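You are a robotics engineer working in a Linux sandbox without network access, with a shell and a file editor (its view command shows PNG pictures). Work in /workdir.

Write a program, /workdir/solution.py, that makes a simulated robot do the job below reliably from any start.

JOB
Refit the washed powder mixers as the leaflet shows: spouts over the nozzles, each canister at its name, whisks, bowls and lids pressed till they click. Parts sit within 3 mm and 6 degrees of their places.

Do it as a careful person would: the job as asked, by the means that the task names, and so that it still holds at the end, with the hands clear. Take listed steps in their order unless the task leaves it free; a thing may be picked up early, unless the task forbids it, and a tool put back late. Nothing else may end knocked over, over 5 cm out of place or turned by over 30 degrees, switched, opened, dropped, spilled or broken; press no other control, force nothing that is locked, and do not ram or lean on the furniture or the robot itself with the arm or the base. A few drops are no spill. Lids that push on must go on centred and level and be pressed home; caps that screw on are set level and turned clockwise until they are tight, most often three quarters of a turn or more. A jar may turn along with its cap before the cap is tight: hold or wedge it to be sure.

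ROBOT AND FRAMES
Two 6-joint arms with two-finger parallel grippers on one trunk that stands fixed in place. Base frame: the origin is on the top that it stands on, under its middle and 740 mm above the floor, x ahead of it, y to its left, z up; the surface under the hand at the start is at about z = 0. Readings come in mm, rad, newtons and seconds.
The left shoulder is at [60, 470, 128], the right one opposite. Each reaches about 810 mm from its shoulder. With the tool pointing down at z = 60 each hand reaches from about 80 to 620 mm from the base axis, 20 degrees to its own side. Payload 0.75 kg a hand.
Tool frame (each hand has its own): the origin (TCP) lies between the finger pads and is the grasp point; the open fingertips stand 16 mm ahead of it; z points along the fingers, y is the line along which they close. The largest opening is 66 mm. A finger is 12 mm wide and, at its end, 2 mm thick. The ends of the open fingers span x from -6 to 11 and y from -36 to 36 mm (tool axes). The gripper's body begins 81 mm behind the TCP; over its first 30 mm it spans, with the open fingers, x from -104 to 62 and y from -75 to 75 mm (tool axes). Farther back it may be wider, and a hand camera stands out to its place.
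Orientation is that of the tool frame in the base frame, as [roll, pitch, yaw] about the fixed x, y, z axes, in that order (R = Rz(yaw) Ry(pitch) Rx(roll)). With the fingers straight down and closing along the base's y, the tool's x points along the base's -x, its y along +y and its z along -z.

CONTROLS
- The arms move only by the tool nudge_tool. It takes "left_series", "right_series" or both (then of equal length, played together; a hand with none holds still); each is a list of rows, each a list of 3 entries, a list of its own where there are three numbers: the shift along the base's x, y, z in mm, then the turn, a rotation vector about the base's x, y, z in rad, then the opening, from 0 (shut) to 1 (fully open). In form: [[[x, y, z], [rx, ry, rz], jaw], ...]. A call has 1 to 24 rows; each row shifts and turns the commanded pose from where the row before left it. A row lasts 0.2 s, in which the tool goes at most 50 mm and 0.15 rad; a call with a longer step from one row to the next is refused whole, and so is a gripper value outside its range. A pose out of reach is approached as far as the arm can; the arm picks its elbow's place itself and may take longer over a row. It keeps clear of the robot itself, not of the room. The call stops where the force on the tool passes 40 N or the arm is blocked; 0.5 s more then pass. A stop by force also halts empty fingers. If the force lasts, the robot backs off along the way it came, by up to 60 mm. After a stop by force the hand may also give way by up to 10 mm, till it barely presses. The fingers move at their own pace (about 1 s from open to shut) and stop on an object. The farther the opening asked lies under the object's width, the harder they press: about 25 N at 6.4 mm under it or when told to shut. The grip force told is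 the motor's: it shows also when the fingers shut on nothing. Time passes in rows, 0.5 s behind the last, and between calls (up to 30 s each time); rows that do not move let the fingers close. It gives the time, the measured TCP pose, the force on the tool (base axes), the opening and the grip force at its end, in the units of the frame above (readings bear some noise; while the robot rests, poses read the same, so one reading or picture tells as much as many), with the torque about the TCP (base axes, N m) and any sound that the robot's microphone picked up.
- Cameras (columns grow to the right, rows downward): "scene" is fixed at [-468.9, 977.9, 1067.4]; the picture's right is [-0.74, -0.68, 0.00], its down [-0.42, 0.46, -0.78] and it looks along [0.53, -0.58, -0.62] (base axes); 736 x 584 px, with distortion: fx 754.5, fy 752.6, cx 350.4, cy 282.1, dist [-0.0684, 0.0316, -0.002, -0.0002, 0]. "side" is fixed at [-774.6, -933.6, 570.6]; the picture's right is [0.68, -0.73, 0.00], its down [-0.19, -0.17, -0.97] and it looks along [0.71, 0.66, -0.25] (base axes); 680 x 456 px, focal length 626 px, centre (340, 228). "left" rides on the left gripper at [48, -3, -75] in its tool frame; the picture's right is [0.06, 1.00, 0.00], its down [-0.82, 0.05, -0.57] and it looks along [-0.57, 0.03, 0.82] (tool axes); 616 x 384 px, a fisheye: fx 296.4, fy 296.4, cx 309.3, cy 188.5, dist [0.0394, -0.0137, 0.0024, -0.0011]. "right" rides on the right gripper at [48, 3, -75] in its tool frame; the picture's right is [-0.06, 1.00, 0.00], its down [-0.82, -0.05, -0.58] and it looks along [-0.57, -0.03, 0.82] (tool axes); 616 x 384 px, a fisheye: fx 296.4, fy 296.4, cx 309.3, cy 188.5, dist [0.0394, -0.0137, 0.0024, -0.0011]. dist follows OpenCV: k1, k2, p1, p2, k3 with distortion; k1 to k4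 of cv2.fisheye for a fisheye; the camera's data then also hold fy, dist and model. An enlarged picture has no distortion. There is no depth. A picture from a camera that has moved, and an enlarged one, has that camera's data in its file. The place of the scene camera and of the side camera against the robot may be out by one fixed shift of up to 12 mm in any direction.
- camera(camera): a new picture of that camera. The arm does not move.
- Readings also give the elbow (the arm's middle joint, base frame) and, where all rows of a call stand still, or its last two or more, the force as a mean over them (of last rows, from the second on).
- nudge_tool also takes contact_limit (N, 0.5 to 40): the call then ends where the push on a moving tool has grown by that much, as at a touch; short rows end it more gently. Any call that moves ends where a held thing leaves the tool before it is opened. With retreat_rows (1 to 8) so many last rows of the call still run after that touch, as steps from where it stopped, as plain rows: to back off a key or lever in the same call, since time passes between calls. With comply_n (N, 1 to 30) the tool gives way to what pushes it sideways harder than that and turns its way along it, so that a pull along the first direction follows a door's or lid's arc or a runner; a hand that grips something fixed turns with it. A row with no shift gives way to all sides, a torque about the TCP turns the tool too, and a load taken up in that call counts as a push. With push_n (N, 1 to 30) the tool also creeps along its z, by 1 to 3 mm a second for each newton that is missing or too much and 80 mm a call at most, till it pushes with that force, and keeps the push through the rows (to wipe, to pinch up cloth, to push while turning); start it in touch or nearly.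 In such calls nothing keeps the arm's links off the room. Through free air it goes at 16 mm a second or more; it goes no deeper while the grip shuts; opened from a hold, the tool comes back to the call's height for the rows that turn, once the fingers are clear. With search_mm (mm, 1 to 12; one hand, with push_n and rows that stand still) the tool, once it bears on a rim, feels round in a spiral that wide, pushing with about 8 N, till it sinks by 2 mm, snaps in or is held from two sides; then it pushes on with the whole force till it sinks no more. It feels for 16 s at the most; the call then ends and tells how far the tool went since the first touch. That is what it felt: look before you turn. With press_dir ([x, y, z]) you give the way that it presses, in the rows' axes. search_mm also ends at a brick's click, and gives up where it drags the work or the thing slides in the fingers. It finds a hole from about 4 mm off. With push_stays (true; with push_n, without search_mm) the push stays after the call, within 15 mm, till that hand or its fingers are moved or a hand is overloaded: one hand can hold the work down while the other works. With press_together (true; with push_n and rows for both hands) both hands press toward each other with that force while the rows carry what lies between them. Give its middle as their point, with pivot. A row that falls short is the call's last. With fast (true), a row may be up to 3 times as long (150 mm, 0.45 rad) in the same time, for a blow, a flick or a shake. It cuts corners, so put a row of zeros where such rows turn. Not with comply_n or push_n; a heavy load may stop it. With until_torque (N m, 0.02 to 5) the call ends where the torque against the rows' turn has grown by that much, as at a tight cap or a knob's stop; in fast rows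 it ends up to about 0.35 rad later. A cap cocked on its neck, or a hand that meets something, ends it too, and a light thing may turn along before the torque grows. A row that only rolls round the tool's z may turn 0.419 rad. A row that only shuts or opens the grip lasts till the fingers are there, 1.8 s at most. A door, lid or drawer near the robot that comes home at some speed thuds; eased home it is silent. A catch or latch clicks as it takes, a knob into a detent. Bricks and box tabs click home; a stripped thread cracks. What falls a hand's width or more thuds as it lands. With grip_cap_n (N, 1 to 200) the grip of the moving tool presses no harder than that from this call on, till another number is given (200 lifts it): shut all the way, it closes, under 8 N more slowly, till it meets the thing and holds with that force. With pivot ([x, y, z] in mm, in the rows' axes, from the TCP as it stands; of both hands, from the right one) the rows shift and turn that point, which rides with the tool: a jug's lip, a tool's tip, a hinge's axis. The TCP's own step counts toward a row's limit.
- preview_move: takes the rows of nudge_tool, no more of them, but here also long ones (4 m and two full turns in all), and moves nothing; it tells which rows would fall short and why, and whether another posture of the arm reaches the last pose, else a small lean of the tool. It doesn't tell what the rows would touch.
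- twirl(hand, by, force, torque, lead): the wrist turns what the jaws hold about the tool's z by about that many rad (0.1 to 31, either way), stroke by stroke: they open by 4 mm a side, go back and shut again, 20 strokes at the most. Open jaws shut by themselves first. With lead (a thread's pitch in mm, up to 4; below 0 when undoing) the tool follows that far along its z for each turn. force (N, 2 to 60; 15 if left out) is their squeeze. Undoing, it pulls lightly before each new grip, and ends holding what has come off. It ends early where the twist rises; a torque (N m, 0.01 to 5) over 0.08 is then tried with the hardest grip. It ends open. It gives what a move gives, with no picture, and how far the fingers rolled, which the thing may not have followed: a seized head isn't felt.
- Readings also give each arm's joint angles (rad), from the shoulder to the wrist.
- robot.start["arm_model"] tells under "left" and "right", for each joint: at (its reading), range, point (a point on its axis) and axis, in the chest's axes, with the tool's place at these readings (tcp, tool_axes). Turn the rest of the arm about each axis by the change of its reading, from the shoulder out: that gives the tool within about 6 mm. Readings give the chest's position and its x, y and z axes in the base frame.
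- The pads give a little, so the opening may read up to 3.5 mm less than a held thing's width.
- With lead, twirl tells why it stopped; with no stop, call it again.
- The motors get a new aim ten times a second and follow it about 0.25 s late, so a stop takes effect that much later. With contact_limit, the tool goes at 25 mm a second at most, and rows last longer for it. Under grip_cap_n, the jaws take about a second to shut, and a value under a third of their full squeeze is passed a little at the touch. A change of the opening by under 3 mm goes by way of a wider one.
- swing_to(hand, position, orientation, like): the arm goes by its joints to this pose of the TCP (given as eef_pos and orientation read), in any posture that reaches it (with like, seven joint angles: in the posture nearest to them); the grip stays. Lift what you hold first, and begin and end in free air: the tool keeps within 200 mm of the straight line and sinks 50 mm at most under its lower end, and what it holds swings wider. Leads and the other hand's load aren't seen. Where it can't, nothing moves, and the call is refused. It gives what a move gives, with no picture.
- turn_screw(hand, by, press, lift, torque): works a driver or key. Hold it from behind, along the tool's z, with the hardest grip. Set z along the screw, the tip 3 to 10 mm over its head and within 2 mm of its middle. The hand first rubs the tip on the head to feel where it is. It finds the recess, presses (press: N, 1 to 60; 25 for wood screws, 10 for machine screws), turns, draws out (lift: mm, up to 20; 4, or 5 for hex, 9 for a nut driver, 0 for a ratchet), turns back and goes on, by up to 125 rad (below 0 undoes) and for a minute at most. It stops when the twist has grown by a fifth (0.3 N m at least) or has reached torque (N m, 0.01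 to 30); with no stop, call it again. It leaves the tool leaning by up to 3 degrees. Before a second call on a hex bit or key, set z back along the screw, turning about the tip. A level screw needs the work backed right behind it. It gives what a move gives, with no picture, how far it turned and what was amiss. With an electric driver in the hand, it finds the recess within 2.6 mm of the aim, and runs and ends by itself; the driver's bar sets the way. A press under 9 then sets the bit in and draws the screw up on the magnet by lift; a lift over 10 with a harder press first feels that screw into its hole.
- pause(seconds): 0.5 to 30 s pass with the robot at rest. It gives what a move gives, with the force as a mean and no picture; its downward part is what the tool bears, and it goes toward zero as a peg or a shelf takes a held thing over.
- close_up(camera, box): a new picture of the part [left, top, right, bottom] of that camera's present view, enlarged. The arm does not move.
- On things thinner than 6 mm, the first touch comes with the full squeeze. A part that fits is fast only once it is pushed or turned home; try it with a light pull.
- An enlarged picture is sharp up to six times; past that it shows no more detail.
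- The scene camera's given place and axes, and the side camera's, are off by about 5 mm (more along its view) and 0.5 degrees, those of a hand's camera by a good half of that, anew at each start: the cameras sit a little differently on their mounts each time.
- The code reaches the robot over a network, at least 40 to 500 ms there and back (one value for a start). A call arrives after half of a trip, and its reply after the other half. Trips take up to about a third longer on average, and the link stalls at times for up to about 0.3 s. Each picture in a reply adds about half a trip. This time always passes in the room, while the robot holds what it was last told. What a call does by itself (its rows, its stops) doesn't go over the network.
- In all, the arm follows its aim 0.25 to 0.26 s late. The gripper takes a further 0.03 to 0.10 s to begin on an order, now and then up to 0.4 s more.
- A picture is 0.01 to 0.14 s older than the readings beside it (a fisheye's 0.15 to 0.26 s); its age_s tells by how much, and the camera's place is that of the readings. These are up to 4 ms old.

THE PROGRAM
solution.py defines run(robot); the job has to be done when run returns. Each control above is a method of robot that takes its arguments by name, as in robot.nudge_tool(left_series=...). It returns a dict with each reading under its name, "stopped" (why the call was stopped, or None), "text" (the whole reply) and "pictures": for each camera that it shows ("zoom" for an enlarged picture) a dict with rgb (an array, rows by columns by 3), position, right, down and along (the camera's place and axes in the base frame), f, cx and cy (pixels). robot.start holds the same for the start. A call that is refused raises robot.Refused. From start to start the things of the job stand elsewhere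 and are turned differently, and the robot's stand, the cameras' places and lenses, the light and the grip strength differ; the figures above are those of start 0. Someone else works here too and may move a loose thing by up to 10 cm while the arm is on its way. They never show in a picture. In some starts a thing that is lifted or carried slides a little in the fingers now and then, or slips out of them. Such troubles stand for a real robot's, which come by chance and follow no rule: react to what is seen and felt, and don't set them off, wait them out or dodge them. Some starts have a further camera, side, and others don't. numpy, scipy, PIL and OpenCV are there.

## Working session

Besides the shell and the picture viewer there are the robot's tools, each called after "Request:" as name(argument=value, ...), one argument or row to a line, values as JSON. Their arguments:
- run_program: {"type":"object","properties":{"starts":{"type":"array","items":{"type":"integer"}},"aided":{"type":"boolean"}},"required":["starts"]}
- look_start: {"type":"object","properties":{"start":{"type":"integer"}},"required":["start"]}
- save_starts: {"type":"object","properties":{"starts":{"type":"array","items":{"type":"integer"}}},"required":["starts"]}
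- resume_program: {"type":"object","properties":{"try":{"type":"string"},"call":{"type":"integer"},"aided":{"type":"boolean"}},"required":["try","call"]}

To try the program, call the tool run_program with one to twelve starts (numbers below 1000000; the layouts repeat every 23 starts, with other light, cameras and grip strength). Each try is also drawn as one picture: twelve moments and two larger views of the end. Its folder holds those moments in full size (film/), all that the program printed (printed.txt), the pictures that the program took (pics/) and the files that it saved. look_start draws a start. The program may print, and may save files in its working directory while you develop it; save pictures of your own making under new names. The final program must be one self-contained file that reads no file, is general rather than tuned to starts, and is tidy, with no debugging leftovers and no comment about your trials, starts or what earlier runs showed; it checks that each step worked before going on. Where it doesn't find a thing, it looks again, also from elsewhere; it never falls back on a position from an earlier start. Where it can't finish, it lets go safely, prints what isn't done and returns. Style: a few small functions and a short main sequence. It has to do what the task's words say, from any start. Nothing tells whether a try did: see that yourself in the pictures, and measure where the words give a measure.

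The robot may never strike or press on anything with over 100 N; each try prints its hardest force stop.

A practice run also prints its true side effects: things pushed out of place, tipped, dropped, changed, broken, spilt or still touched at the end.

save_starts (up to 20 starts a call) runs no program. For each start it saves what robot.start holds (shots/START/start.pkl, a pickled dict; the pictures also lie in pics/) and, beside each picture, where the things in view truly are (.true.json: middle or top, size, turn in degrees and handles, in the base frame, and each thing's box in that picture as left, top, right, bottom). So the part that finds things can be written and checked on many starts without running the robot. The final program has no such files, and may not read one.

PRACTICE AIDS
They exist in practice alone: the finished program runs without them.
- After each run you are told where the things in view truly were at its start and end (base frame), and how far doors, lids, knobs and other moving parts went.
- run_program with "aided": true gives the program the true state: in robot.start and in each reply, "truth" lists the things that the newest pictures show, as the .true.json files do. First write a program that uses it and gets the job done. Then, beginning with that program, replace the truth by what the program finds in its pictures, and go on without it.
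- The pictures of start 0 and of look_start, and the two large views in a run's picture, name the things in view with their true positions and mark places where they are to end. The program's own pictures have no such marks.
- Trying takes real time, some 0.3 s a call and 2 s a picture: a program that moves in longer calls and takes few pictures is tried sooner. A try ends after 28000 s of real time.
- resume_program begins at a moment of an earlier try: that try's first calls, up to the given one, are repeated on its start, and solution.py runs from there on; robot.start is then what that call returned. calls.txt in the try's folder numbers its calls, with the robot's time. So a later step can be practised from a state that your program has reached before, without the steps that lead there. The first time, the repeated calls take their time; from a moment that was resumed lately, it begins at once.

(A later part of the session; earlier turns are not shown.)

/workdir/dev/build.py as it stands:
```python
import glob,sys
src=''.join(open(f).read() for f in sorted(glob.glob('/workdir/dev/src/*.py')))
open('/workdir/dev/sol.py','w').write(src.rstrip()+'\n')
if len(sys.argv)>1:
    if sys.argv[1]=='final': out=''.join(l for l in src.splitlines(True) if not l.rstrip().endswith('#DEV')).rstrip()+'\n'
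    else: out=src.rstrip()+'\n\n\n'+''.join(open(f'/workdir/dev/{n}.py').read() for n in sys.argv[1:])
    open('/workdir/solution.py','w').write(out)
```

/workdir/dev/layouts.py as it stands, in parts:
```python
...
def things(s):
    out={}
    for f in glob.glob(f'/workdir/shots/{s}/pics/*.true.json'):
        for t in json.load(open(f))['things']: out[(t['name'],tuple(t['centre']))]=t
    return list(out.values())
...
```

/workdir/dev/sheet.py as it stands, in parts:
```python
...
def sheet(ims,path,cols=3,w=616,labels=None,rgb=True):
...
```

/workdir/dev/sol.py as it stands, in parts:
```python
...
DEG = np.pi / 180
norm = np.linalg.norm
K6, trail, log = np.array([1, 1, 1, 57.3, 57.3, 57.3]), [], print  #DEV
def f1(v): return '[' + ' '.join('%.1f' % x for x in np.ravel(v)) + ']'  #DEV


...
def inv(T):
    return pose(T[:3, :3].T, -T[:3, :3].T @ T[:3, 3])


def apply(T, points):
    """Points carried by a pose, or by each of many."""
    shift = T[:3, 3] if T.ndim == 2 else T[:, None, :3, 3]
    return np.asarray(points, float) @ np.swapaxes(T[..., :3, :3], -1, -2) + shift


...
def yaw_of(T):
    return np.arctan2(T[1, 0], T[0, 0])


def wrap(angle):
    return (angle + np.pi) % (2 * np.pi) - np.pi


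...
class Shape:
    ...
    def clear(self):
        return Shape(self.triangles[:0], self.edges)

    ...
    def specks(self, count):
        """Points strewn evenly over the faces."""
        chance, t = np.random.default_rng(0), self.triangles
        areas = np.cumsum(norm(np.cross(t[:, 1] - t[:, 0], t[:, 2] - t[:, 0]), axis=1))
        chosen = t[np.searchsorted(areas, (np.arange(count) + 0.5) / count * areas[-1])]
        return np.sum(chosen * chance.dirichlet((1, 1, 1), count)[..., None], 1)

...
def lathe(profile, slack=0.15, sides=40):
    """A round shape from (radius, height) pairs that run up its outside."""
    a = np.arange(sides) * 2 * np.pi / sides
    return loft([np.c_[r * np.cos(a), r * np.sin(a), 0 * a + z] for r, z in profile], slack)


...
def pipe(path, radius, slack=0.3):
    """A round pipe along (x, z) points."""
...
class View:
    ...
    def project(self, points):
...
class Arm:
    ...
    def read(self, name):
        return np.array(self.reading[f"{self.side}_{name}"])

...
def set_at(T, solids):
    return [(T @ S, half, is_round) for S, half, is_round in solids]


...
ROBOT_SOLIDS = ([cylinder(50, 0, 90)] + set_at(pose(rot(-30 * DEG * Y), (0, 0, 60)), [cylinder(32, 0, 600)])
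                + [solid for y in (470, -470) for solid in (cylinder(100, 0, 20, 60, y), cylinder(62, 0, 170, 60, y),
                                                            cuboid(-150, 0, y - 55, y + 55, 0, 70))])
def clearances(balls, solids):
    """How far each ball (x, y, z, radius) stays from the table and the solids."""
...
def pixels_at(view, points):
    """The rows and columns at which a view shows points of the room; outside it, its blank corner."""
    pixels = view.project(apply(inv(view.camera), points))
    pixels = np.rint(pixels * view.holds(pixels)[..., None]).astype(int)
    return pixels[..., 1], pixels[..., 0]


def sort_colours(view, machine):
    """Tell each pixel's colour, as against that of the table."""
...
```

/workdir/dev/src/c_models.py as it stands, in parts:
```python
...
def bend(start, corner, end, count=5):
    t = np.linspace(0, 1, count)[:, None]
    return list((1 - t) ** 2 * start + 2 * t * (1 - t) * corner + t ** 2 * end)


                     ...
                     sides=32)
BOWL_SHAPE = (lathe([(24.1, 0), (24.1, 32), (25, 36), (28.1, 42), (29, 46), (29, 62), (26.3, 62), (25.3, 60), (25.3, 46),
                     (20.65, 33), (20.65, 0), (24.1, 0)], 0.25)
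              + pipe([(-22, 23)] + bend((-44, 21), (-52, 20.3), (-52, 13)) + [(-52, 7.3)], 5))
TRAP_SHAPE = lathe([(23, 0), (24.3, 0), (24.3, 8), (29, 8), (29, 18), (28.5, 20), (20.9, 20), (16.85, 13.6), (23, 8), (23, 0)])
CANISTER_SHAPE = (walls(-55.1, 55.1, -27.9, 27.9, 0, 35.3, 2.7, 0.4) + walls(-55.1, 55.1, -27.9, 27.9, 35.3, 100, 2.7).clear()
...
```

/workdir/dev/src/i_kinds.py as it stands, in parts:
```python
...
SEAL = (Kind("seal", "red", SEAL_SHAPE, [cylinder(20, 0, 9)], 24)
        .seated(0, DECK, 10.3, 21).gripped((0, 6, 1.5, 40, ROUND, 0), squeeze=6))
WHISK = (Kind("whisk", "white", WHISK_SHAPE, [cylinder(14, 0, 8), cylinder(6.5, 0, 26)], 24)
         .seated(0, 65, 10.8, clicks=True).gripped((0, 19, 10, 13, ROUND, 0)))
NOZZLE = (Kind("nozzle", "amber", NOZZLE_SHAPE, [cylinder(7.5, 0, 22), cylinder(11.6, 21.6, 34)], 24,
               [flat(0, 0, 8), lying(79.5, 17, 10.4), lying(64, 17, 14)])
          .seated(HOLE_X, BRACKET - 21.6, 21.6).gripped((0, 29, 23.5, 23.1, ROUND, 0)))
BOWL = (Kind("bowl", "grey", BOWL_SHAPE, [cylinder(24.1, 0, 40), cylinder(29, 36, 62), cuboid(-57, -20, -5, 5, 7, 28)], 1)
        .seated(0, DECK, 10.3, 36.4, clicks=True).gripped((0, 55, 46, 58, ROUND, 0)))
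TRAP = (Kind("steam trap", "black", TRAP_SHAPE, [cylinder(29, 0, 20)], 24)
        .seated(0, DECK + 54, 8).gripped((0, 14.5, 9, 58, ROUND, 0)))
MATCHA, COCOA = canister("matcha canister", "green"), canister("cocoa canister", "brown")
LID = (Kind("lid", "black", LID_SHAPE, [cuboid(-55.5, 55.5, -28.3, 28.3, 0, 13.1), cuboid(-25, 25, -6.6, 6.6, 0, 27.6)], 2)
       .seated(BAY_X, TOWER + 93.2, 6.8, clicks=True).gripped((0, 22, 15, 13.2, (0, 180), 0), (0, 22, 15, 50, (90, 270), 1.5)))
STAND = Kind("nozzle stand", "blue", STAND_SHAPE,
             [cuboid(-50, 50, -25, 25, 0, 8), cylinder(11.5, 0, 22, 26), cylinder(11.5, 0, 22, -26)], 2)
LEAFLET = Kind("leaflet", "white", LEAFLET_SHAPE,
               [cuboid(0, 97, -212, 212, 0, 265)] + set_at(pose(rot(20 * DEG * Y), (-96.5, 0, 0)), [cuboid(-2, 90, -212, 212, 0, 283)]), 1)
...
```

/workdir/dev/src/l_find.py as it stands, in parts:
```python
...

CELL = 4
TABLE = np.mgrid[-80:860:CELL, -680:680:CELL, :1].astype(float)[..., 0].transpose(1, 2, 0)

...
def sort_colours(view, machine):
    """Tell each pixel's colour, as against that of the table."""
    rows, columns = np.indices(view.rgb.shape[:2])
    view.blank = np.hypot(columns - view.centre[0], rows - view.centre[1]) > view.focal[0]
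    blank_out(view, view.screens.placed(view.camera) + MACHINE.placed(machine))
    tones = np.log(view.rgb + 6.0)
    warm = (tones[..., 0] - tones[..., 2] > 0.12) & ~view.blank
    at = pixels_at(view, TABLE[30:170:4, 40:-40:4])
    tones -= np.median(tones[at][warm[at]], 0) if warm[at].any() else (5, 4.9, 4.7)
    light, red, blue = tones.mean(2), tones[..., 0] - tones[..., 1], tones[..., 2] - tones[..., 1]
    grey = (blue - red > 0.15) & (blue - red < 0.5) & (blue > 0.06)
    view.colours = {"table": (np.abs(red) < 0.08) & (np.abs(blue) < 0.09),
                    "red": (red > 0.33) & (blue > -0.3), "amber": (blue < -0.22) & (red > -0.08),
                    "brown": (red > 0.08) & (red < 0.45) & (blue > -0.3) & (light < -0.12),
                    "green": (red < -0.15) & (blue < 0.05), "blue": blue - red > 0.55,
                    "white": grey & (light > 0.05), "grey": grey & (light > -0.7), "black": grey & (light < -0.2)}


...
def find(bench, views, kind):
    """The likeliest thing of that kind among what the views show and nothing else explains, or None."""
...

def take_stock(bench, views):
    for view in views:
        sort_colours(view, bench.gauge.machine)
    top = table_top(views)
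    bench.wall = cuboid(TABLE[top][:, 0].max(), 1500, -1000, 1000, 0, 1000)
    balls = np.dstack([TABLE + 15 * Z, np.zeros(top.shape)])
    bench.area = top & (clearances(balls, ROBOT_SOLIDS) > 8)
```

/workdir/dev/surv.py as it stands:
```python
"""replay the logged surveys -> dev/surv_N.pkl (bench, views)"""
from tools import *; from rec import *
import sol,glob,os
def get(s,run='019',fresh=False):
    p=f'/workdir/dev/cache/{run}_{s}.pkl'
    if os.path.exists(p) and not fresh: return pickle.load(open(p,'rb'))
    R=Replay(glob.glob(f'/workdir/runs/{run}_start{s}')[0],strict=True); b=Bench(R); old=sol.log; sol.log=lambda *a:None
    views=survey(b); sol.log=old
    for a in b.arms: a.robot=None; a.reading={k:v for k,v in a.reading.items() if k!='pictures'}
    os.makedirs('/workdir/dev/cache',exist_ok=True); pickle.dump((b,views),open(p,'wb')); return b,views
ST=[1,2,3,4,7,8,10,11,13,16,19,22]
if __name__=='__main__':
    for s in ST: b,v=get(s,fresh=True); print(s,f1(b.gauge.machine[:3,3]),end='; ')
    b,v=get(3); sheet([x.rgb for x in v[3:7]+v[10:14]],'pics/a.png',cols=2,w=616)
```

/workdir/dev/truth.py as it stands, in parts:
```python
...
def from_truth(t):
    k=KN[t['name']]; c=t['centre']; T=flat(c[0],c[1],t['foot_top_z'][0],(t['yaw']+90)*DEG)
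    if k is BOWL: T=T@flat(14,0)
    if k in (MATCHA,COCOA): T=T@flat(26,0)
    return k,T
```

```bash
cd /workdir; python3 - <<'EOF'
p='dev/src/c_models.py'; s=open(p).read()
s=s.replace('''BOWL_SHAPE = (lathe([(24.1, 0), (24.1, 32), (25, 36), (28.1, 42), (29, 46), (29, 62), (26.3, 62), (25.3, 60), (25.3, 46),
                     (20.65, 33), (20.65, 0), (24.1, 0)], 0.25)
              + pipe([(-22, 23)] + bend((-44, 21), (-52, 20.3), (-52, 13)) + [(-52, 7.3)], 5))
''','''CUP = lathe([(24.1, 0), (24.1, 32), (25, 36), (28.1, 42), (29, 46), (29, 62), (26.3, 62), (25.3, 60), (25.3, 46),
             (20.65, 33), (20.65, 0), (24.1, 0)], 0.25)
SPOUT = pipe([(-22, 23)] + bend((-44, 21), (-52, 20.3), (-52, 13)) + [(-52, 7.3)], 5)
''')
open(p,'w').write(s)
p='dev/src/i_kinds.py'; s=open(p).read()
s=s.replace('BOWL_SHAPE','CUP + SPOUT').replace('''TRAP = (''','''BOWL.specks = np.vstack([CUP.specks(40), SPOUT.specks(20)])
TRAP = (''')
open(p,'w').write(s)
p='dev/src/l_find.py'; s=open(p).read()
s=s.replace('"grey": grey & (light > -0.7)','"grey": grey & (light > -0.95)')
s=s.replace('''    balls = np.dstack([TABLE + 15 * Z, np.zeros(top.shape)])
    bench.area = top & (clearances(balls, ROBOT_SOLIDS) > 8)
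''','''    bench.area = (cv2.erode(np.uint8(top), np.ones((13, 13))) > 0) & off(ROBOT_SOLIDS)
    for kind in STOCK:
        thing = find(bench, views, kind)
        bench.things += [thing] if thing else []
        if thing and kind is LEAFLET:
            bench.area &= off(set_at(thing.T, kind.solids))
''')
s=s.replace('''def take_stock(''','''def off(solids):
    """The cells of TABLE that these solids leave free."""
    return clearances(np.dstack([TABLE + 15 * Z, 0 * TABLE[..., 0]]), solids) > 8


def take_stock(''')
s=s.replace('''CELL = 4
''','''STOCK = (LEAFLET, MATCHA, COCOA, LID, LID, TRAP, TRAP, BOWL, BOWL, NOZZLE, NOZZLE, STAND, SEAL, SEAL, WHISK, WHISK)
CELL = 4
''')
open(p,'w').write(s)
EOF
cat > dev/t7.py <<'EOF'
from surv import *; from truth import from_truth; from layouts import things
import time,sol
V_=len(sys.argv)>2; f0=sol.find
def check(b,V,s):
    t0=time.process_time(); TR=[(*from_truth(t),t) for t in things(s%23)]; out=[]
    def fnd(b,V,k):
        trail.clear(); th=f0(b,V,k)
        def err(T):
            c=[(norm(apply(T,(0,0,17))-t['centre']) if k is NOZZLE else norm((T-U)[:2,3]),U,t) for kk,U,t in TR if kk is k]
            if not c: return 0,0
            d,U,t=min(c,key=lambda x:x[0]); a=wrap((yaw_of(T)-yaw_of(U)-(np.pi/2 if k is STAND else 0))*k.turns)/k.turns/DEG if k.turns<3 else np.arccos(min(1,T[2,2]))/DEG-t['tilt']
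            return d,a
        if V_: print(k.name,*['(%.0f,%.0f,%.0f t%.0f e%.0f/%.0f sh%.2f su%.2f)'%(*T[:3,3],np.arccos(min(1,T[2,2]))/DEG,*err(T),sh,su) for n,T,sh,su in trail])
        if th is None: out.append(k.name[:4]+':NONE'); return
        d,a=err(th.T); out.append('%s%.0f'%(k.name[:2],th.score*100)+('(%.0f/%.0f)!!'%(d,a) if d>5 or abs(a)>4 else '')); return th
    sol.find=fnd; take_stock(b,V); sol.find=f0
    print(s,'%.0fs'%(time.process_time()-t0),' '.join(out),'wall %.0f'%(b.wall[0][0,3]-b.wall[1][0]),f1(b.things[0].T[:2,3]))
if __name__=='__main__':
    for s in (map(int,sys.argv[1].split(',')) if len(sys.argv)>1 else ST): check(*get(s),s)
EOF
python3 dev/build.py; export OMP_NUM_THREADS=1 OPENBLAS_NUM_THREADS=1; (python3 dev/t7.py 1,2,3,4,7,8 & python3 dev/t7.py 10,11,13,16,19,22; wait)
```

```text
1 8s le70 ma41 co18 li67 li64 st44 st40 bo39 bo24(3/-11)!! no35 no9(10/65)!! no54 se49 se47 wh67 wh51 wall 788 [692.6 283.8]
2 8s le59 ma42 co18 li64 li47 st38 st37(6/0)!! bo35(5/1)!! bo36 no35 no21 no28(9/10)!! se46 se42 wh51 wh45 wall 740 [624.7 373.4]
3 7s le39 ma39 co18 li64 li59 st43 st39 bo31(3/10)!! bo20(575/146)!! no59 no43 no54 se45 se24 wh62 wh52 wall 788 [647.5 257.4]
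4 8s le60 ma41(6/-0)!! co14(5/-180)!! li64 li59 st37 st28 bo46 bo35 no37 no35 no55 se48 se42 wh61 wh51 wall 740 [627.9 390.6]
7 7s le44 ma36 co17(3/179)!! li69 li65 st48 st40 bo43 bo38 no40 no35 no54 se50 se43 wh63 wh50 wall 732 [638.8 354.1]
8 8s le76 ma35 co15 li64 li59 st47 st38 bo32 bo30(2/12)!! no40 no37 no52 se43 se41 wh64 wh64 wall 784 [664.1 341.8]
10 9s le72 ma43 co21 li65 li62 st38 st35 bo30(4/-11)!! bo34 no32 no31 no57 se49 se48 wh72 wh52 wall 736 [630.4 290.6]
11 8s le62(7/1)!! ma33(8/-0)!! co23(10/1)!! li66(10/1)!! li64(9/0)!! st34(10/0)!! st30(10/0)!! bo41(8/0)!! bowl:NONE no33(8/0)!! no27(9/0)!! no42(8/0)!! se45(9/0)!! se39(10/0)!! wh58(10/0)!! wh46(9/0)!! wall 780 [675.3 328.3]
13 8s le79 ma39(6/-0)!! co15(6/-1)!! li66(6/-1)!! li63 st45(5/0)!! st27(7/0)!! bo44 bo22(482/-160)!! no32 no30 no47 se48 se45 wh49 wh27(5/0)!! wall 736 [634.6 318.4]
16 8s le43 ma46 co20(11/179)!! li66(7/-0)!! li64(11/-1)!! st43(10/0)!! st42(7/0)!! bo38(6/6)!! bowl:NONE no63 no59(4/5)!! no57 se50(7/0)!! se47(9/0)!! wh60(10/0)!! wh34(9/0)!! wall 792 [691.6 357.2]
19 8s le44(44/-0)!! ma40 co19(9/-0)!! li60(6/-1)!! li59 st42(7/0)!! st40 bo43 bo40 no38 no35 no55 se48(7/0)!! se47(6/0)!! wh68(6/0)!! wh59 wall 788 [685.3 301.8]
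22 8s le51 ma44 co21 li70 li65 st39 st39 bo35 bo34(1/-11)!! no38 no32 no52 se52 se48 wh56 wh51 wall 740 [631.0 370.4]
```

```bash
cd /workdir; export OMP_NUM_THREADS=1 OPENBLAS_NUM_THREADS=1; python3 dev/t7.py 11,16,13,3,7 v | grep -e '^bowl' -e '^cocoa'; cat runs/019_start11/log.txt | cut -c1-90; cat > dev/t8.py <<'EOF'
from surv import *
ims=[]
for s,P,c in ((11,(375,-157,30),'grey'),(16,(302,509,20),'brown')):
    b,V=get(s); P=np.array(P,float)
    for v in V: sort_colours(v,b.gauge.machine)
    W=[v for v in V if not v.blank[pixels_at(v,P+np.array([[0,0,0],[20,0,0],[-20,0,0],[0,20,0],[0,-20,0]]))].all()][:6]
    A=[];B=[]
    for v in W:
        p=v.project(apply(inv(v.camera),P)); M=np.array([[2,0,120-2*p[0]],[0,2,120-2*p[1]]]); m=np.dstack([v.colours[c]*255,v.colours[c]*255,v.blank*255]).astype(np.uint8)
        A.append(cv2.warpAffine(v.rgb,M,(240,240))); B.append(cv2.warpAffine(m,M,(240,240)))
    for L in(A,B): ims+=L+[L[0]*0]*(6-len(L))
sheet(ims,'pics/a.png',cols=6,w=200)
EOF
rm -f pics/a.png; python3 dev/t8.py
```

```text
cocoa canister (306,451,-2 t0 e10/1 sh0.40 su0.57)
bowl (373,-169,-1 t0 e8/0 sh0.68 su0.60)
bowl (-77,-314,3 t0 e478/122 sh0.37 su0.17) (-74,-349,-5 t0 e477/-49 sh0.31 su0.15) (-77,-90,-3 t0 e464/162 sh0.37 su0.21)
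cocoa canister (295,492,-3 t0 e11/179 sh0.38 su0.53)
bowl (356,-127,-1 t0 e6/6 sh0.58 su0.65)
bowl (539,634,-1 t0 e782/106 sh0.21 su0.15) (167,452,7 t0 e606/145 sh0.39 su0.20) (484,623,-1 t0 e760/-68 sh0.37 su0.19)
cocoa canister (277,378,-2 t0 e6/-1 sh0.25 su0.61) (306,374,-2 t0 e35/0 sh0.21 su0.33)
bowl (331,-108,-0 t0 e2/-1 sh0.69 su0.64) (295,373,-2 t0 e482/-160 sh0.62 su0.36) (261,388,-1 t0 e500/6 sh0.58 su0.32)
bowl (295,373,-2 t0 e482/-160 sh0.62 su0.36) (261,388,-1 t0 e500/6 sh0.58 su0.32) (458,616,-1 t0 e735/28 sh0.25 su0.18)
cocoa canister (441,381,-1 t0 e1/-0 sh0.30 su0.62) (396,384,-0 t1 e47/173 sh0.29 su0.26) (397,380,0 t0 e45/176 sh0.27 su0.26)
bowl (354,-193,-1 t0 e3/10 sh0.48 su0.63) (453,373,-0 t0 e575/146 sh0.52 su0.38) (432,383,0 t0 e581/-58 sh0.52 su0.36)
bowl (453,373,-0 t0 e575/146 sh0.52 su0.38) (432,383,0 t0 e581/-58 sh0.52 su0.36) (163,-448,1 t0 e257/51 sh0.39 su0.31)
cocoa canister (397,412,-3 t0 e3/179 sh0.29 su0.57)
bowl (274,-133,-1 t0 e2/0 sh0.62 su0.70) (344,-248,-0 t0 e3/1 sh0.59 su0.65) (417,420,-0 t0 e571/32 sh0.53 su0.35)
bowl (344,-248,-0 t0 e3/1 sh0.59 su0.65) (417,420,-0 t0 e571/32 sh0.53 su0.35) (438,442,-0 t0 e597/64 sh0.46 su0.26)
left 5 sup 0.71 n 2726 [0.0 0.0 10.6 -2.1 -1.2 -0.0] M [298.2 -12.0 -0.0] cam [195.4 247.1
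left 8 sup 0.66 n 2488 [3.1 -0.8 1.3 -1.5 -0.0 -0.4] M [305.9 -0.9 -0.0] cam [328.5 151.6 
left 11 sup 0.75 n 2336 [5.0 10.8 -2.8 0.7 0.0 -0.0] M [308.1 1.4 -0.0] cam [178.5 -5.4 33
left 14 sup 0.71 n 1949 [-0.1 2.0 -1.9 0.0 0.1 0.2] M [307.5 2.3 -0.0] cam [149.3 88.5 376
left 17 sup 0.81 n 1326 [1.8 -2.5 3.1 -0.4 0.0 0.1] M [307.7 3.0 0.0] cam [168.6 304.8 378
left 20 NO FIT sup 0.00 n 0
left 24 sup 0.66 n 2268 [-0.6 -0.7 -1.1 0.2 0.1 -0.0] M [307.3 2.2 -0.0] cam [419.9 185.8 
right 28 sup 0.73 n 2692 [0.9 19.9 12.3 3.8 1.8 -3.2] M [305.1 1.0 -0.0] cam [193.3 -251.1
right 30 sup 0.68 n 2504 [-1.9 -0.8 -1.1 -0.3 -0.3 0.1] M [305.9 0.9 -0.1] cam [328.9 -153
right 32 sup 0.72 n 2327 [-1.1 0.4 -1.6 -0.1 0.3 0.2] M [306.0 1.1 -0.0] cam [178.6 6.5 34
right 34 sup 0.76 n 1681 [-0.6 0.7 0.0 0.1 -0.0 0.1] M [305.8 1.0 -0.0] cam [148.6 -88.7 3
right 36 sup 0.75 n 1443 [1.2 0.8 2.4 0.2 0.1 -0.0] M [305.8 0.5 -0.0] cam [169.0 -304.3 3
right 38 NO FIT sup 0.00 n 0
right 41 sup 0.69 n 2193 [0.3 -1.0 -0.6 -0.1 0.0 0.1] M [305.9 0.6 -0.0] cam [421.6 -185.6
real 99.08529591560364 42
```

View /workdir/pics/a.png

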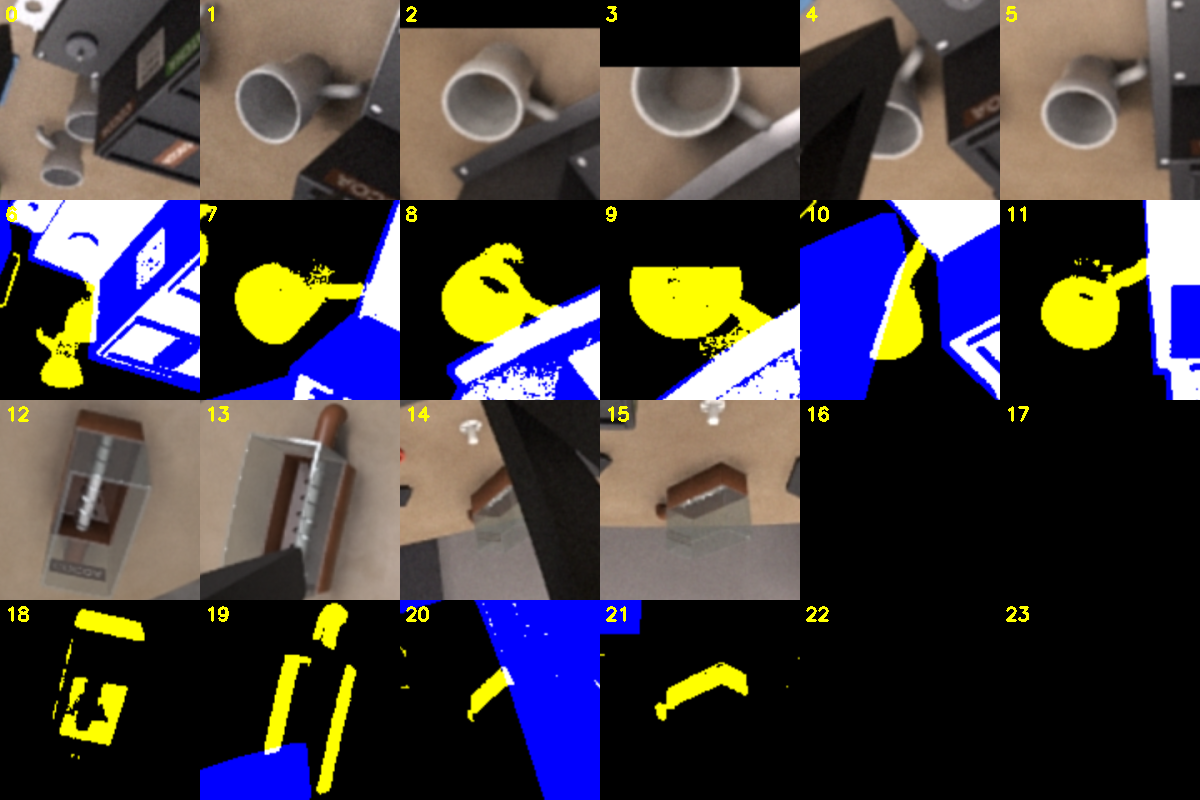

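```bash
cd /workdir; wc -l dev/src/*.py
```

```text
   88 dev/src/a_geom.py
  130 dev/src/b_shape.py
   61 dev/src/c_models.py
  128 dev/src/d_view.py
  176 dev/src/e_arm.py
   76 dev/src/f_gauge.py
  151 dev/src/g_room.py
   31 dev/src/h_start.py
   69 dev/src/i_kinds.py
   49 dev/src/j_plan.py
   40 dev/src/k_bench.py
  151 dev/src/l_find.py
   56 dev/src/l_survey.py
  117 dev/src/m_work.py
 1323 total
```

```bash
cd /workdir; cat dev/src/a_geom.py dev/src/b_shape.py dev/src/c_models.py
```

```text
"""Refit the two powder mixers.

Every part is found by colour, measured by fitting its known shape to the
edges in a hand camera's picture, gripped, measured again in the fingers and
set in its place.  The machine itself is the gauge: its edges tell where the
hand truly is, whatever the motors read.  Lengths are in mm, angles in rad.
"""
import itertools

import cv2
import numpy as np
from scipy.spatial.transform import Rotation

# ---------------------------------------------------------------- geometry

X, Y, Z = np.eye(3)
DEG = np.pi / 180
norm = np.linalg.norm
K6, trail, log = np.array([1, 1, 1, 57.3, 57.3, 57.3]), [], print  #DEV
def f1(v): return '[' + ' '.join('%.1f' % x for x in np.ravel(v)) + ']'  #DEV


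def unit(v):
    v = np.asarray(v, float)
    return v / np.maximum(norm(v, axis=-1, keepdims=True), 1e-12)


def rot(vector):
    return Rotation.from_rotvec(vector).as_matrix()


def rotvec(R):
    return Rotation.from_matrix(R).as_rotvec()


def pose(R=None, p=(0, 0, 0)):
    T = np.eye(4)
    T[:3, 3] = p
    if R is not None:
        T[:3, :3] = R
    return T


def flat(x, y, z=0.0, yaw=0.0):
    return pose(rot(Z * yaw), (x, y, z))


def inv(T):
    return pose(T[:3, :3].T, -T[:3, :3].T @ T[:3, 3])


def apply(T, points):
    """Points carried by a pose, or by each of many."""
    shift = T[:3, 3] if T.ndim == 2 else T[:, None, :3, 3]
    return np.asarray(points, float) @ np.swapaxes(T[..., :3, :3], -1, -2) + shift


def moved(T, step):
    """T shifted by step[:3] and turned about its own origin by step[3:], in its parent's axes."""
    return pose(rot(step[3:]) @ T[:3, :3], T[:3, 3] + step[:3])


def shifted(T, shift):
    return pose(T[:3, :3], T[:3, 3] + shift)


def offset(A, B):
    """The step that moves B to A."""
    return np.r_[A[:3, 3] - B[:3, 3], rotvec(A[:3, :3] @ B[:3, :3].T)]


def from_axes(axes, origin):
    u, _, vt = np.linalg.svd(np.array(axes, float).T)
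    return pose(u @ vt, origin)


def yaw_of(T):
    return np.arctan2(T[1, 0], T[0, 0])


def wrap(angle):
    return (angle + np.pi) % (2 * np.pi) - np.pi


def angle_between(a, b):
    return np.arctan2(norm(np.cross(a, b)), np.dot(a, b))


# ------------------------------------------------------------------ shapes

class Shape:
    """Triangles that hide things, and points along the edges that a picture can show.

    An edge row holds the point, its tangent, the normals of the two faces that meet there,
    whether they make a crease, and how truly the edge is modelled (mm).
    """

    def __init__(self, triangles, edges):
        self.triangles, self.edges = triangles, edges

    def __add__(self, other):
        return Shape(np.vstack([self.triangles, other.triangles]), np.vstack([self.edges, other.edges]))

    def placed(self, T):
        edges = self.edges.copy()
        edges[:, :3] = apply(T, edges[:, :3])
        for i in (3, 6, 9):
            edges[:, i:i + 3] = edges[:, i:i + 3] @ T[:3, :3].T
        return Shape(apply(T, self.triangles), edges)

    def clear(self):
        return Shape(self.triangles[:0], self.edges)

    def edgeless(self):
        return Shape(self.triangles, self.edges[:0])

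    def specks(self, count):
        """Points strewn evenly over the faces."""
        chance, t = np.random.default_rng(0), self.triangles
        areas = np.cumsum(norm(np.cross(t[:, 1] - t[:, 0], t[:, 2] - t[:, 0]), axis=1))
        chosen = t[np.searchsorted(areas, (np.arange(count) + 0.5) / count * areas[-1])]
        return np.sum(chosen * chance.dirichlet((1, 1, 1), count)[..., None], 1)

    def outline(self, eye):
        """The creases and silhouettes that face the eye."""
        e = self.edges
        a, b = (np.sum(e[:, i:i + 3] * (eye - e[:, :3]), 1) > 0 for i in (6, 9))
        return e[(a != b) | ((e[:, 12] > 0) & a)]


NOTHING = Shape(np.zeros((0, 3, 3)), np.zeros((0, 14)))


def solid(corners, quads, slack, spacing=2.37):
    """A shape from four-sided faces whose corners run counter-clockwise seen from outside."""
    corners, quads = np.array(corners, float), np.array(quads)
    c = corners[quads]
    normals = unit(np.cross(c[:, 2] - c[:, 0], c[:, 3] - c[:, 1]))
    sides = {}
    for normal, quad in zip(normals, quads):
        for i, j in zip(quad, np.roll(quad, -1)):
            sides.setdefault((min(i, j), max(i, j)), []).append(normal)
    edges = []
    for (i, j), faces in sides.items():
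        a, b = corners[i], corners[j]
        crease = len(faces) == 1 or faces[0] @ faces[1] < 0.85
        length = norm(b - a)
        if length > 0.1 and (crease or faces[0] @ faces[1] < 0.99999):
            count = int(length / spacing) + 1
            tail = np.r_[(b - a) / length, faces[0], faces[-1], crease, slack]
            edges += [np.r_[a + (b - a) * (k + 0.5) / count, tail] for k in range(count)]
    triangles = np.vstack([c[:, [0, 1, 2]], c[:, [0, 2, 3]]])
    area = norm(np.cross(triangles[:, 1] - triangles[:, 0], triangles[:, 2] - triangles[:, 0]), axis=1)
    return Shape(triangles[area > 1e-6], np.array(edges).reshape(-1, 14))


def loft(rings, slack, **more):
    """The skin over rings of equally many corners; a last ring like the first closes it."""
    rings = np.array(rings, float)
    closed = np.allclose(rings[0], rings[-1])
    m, n = len(rings) - closed, rings.shape[1]
    quads = [[i * n + k, i * n + (k + 1) % n, (i + 1) % m * n + (k + 1) % n, (i + 1) % m * n + k]
             for i in range(len(rings) - 1) for k in range(n)]
    return solid(rings[:m].reshape(-1, 3), quads, slack, **more)


def lathe(profile, slack=0.15, sides=40):
    """A round shape from (radius, height) pairs that run up its outside."""
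    a = np.arange(sides) * 2 * np.pi / sides
    return loft([np.c_[r * np.cos(a), r * np.sin(a), 0 * a + z] for r, z in profile], slack)


def rectangle(x0, x1, y0, y1, z):
    return [(x0, y0, z), (x1, y0, z), (x1, y1, z), (x0, y1, z)]


def block(corners, slack):
    return solid(corners, [[3, 2, 1, 0], [4, 5, 6, 7], [0, 1, 5, 4], [1, 2, 6, 5], [2, 3, 7, 6], [3, 0, 4, 7]], slack)


def box(x0, x1, y0, y1, z0, z1, slack=0.15):
    return block(rectangle(x0, x1, y0, y1, z0) + rectangle(x0, x1, y0, y1, z1), slack)


def walls(x0, x1, y0, y1, z0, z1, thick, slack=0.15):
    outer, inner = (x0, x1, y0, y1), (x0 + thick, x1 - thick, y0 + thick, y1 - thick)
    return loft([rectangle(*outer, z0), rectangle(*outer, z1), rectangle(*inner, z1), rectangle(*inner, z0)], slack)


def label(corners):
    return solid(corners, [[0, 1, 2, 3]], 0.1, spacing=1.53).clear()


def pipe(path, radius, slack=0.3):
    """A round pipe along (x, z) points."""
    path = np.array([(x, 0, z) for x, z in path], float)
    legs = unit(np.diff(path, axis=0))
    along = unit(np.vstack([legs[:1], legs[:-1] + legs[1:], legs[-1:]]))
    a = np.arange(16)[:, None] * np.pi / 8
    return loft([p + radius * (np.cos(a) * Y + np.sin(a) * np.cross(t, Y)) for p, t in zip(path, along)], slack)


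def hidden(points, triangles, margin=0.6):
    """Which points lie behind a triangle, both given from the eye."""
    normals = np.cross(triangles[:, 1] - triangles[:, 0], triangles[:, 2] - triangles[:, 0])
    facing = np.sum(normals * triangles[:, 0], 1) < 0
    triangles, normals = triangles[facing], normals[facing]
    rays = unit(points)
    inside = np.ones((len(points), len(triangles)), bool)
    for k in range(3):
        inside &= rays @ np.cross(triangles[:, k], triangles[:, (k + 1) % 3]).T <= 0
    i, j = np.nonzero(inside)
    depth = np.sum(normals[j] * triangles[j, 0], 1) / np.minimum(np.sum(normals[j] * rays[i], 1), -1e-9)
    covered = np.zeros(len(points), bool)
    covered[i[depth < norm(points[i], axis=1) - margin]] = True
    return covered


# ------------------------------------------------- the machine and its parts
# The machine's origin lies on the table between its two bosses, x toward its tower.
# A part's origin is the middle of its underside; a spout points along its -x.

LANES = (55.0, -55.0)
DECK, BRACKET, TOWER = 54.6, 35.8, 140.0
HOLE_X, BAY_X = -52.0, 102.0


def bend(start, corner, end, count=5):
    t = np.linspace(0, 1, count)[:, None]
    return list((1 - t) ** 2 * start + 2 * t * (1 - t) * corner + t ** 2 * end)


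def machine_shape():
    shape = (box(-34.3, 39.6, -99.2, 99.2, 3.1, DECK, 0.7) + box(39.6, 165.2, -99.2, 99.2, 3.1, TOWER, 0.7)
             + box(-67.8, -34.3, -79.6, 79.6, BRACKET - 4, BRACKET, 0.2) + box(-36.5, 168, -117.4, 117.4, 0.6, 3.1, 0.6)
             + label([(39.6, 20.1, 77.9), (39.6, -20.1, 77.9), (39.6, -20.1, 118), (39.6, 20.1, 118)]))
    lane = (lathe([(14.8, DECK), (14.8, 63.2), (13.5, 64.9), (0, 64.9)], 0.3)
            + lathe([(2.9, 64.9), (2.9, 74.8), (1.9, 75.8), (0, 75.8)], 0.3, 12)
            + lathe([(8.47, BRACKET), (8.45, BRACKET)]).clear().placed(flat(HOLE_X, 0))
            + loft([rectangle(42.1 + i, 161.7 - i, i - 32.6, 32.6 - i, z)
                    for i, z in ((0, TOWER), (0, 147.9), (2.4, 147.9), (4, 146.3), (4, TOWER))], 0.3, spacing=4.1)
            + label(rectangle(91, 113.1, -23.1, 23.1, TOWER))
            + label([(39.6, 31, 121), (39.6, -31, 121), (39.6, -31, 135), (39.6, 31, 135)]))
    return sum((lane.placed(flat(0, y)) for y in LANES), shape)


def finger_shape():
    """The finger on the tool's +y side, with the jaws shut."""
    horn = block([(-25.2, 6.7, -51.2), (21.7, 7.1, -51.2), (21.7, 32.8, -51.2), (-25.2, 32.8, -51.2)]
                 + rectangle(-1.2, 9, 0, 1.55, 15.9), 0.1)
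    drum = lathe([(0, 0), (13.5, 0), (13.5, 28), (0, 28)], sides=12).placed(pose(rot(-X * np.pi / 2), (13, 5.5, -48)))
    return Shape(horn.triangles, horn.edges[horn.edges[:, 2] > -40]) + (drum + box(-25, 21, 6.5, 34, -80, -51)).edgeless()


def fingers(gap):
    one = FINGER.placed(flat(0, gap / 2))
    other = one.placed(np.diag([1.0, -1, 1, 1]))
    return one + Shape(other.triangles[:, ::-1], other.edges)


MACHINE, FINGER = machine_shape(), finger_shape()
SEAL_SHAPE = lathe([(16.55, 0), (18.8, 0), (20, 1.3), (20, 7.7), (18.8, 9), (16.55, 9), (15.35, 7.7), (15.35, 1.3), (16.55, 0)])
WHISK_SHAPE = lathe([(0, 0), (14, 0), (14, 1.4), (6.47, 1.4)] + bend((6.47, 23), (6.47, 26), (3.5, 26)) + [(0, 26)], sides=32)
NOZZLE_SHAPE = lathe([(5, 0), (7.53, 0), (7.53, 21.6), (11.55, 21.6), (11.55, 34), (9.25, 34), (9.25, 24), (5, 22), (5, 0)],
                     sides=32)
CUP = lathe([(24.1, 0), (24.1, 32), (25, 36), (28.1, 42), (29, 46), (29, 62), (26.3, 62), (25.3, 60), (25.3, 46),
             (20.65, 33), (20.65, 0), (24.1, 0)], 0.25)
SPOUT = pipe([(-22, 23)] + bend((-44, 21), (-52, 20.3), (-52, 13)) + [(-52, 7.3)], 5)
TRAP_SHAPE = lathe([(23, 0), (24.3, 0), (24.3, 8), (29, 8), (29, 18), (28.5, 20), (20.9, 20), (16.85, 13.6), (23, 8), (23, 0)])
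CANISTER_SHAPE = (walls(-55.1, 55.1, -27.9, 27.9, 0, 35.3, 2.7, 0.4) + walls(-55.1, 55.1, -27.9, 27.9, 35.3, 100, 2.7).clear()
                  + pipe([(-55, 23)] + bend((-86, 23), (-96.4, 23), (-96.4, 12)) + [(-96.4, 5)], 9.2, 0.6)
                  + label([(-55.1, 22.5, 63.3), (-55.1, -22.5, 63.3), (-55.1, -22.5, 79.2), (-55.1, 22.5, 79.2)]))
LID_SHAPE = (box(-55.5, 55.5, -28.25, 28.25, 6.8, 13.1, 0.3) + box(-51.3, 51.3, -24.1, 24.1, 0, 6.8, 0.4)
             + box(-25, 25, -6.6, 6.6, 13.1, 27.6, 0.6))
STAND_SHAPE = sum((lathe([(11.4, 8), (11.4, 22), (8.5, 22), (8.5, 8)], 0.5, 16).placed(flat(x, 0)) for x in (26, -26)),
                  box(-50, 50, -25, 25, 0, 8, 0.6))
LEAFLET_SHAPE = solid([(-96.5, 210, 0), (-96.5, -210, 0), (0, -210, 265), (0, 210, 265)], [[0, 1, 2, 3]], 1.5, spacing=6)
```

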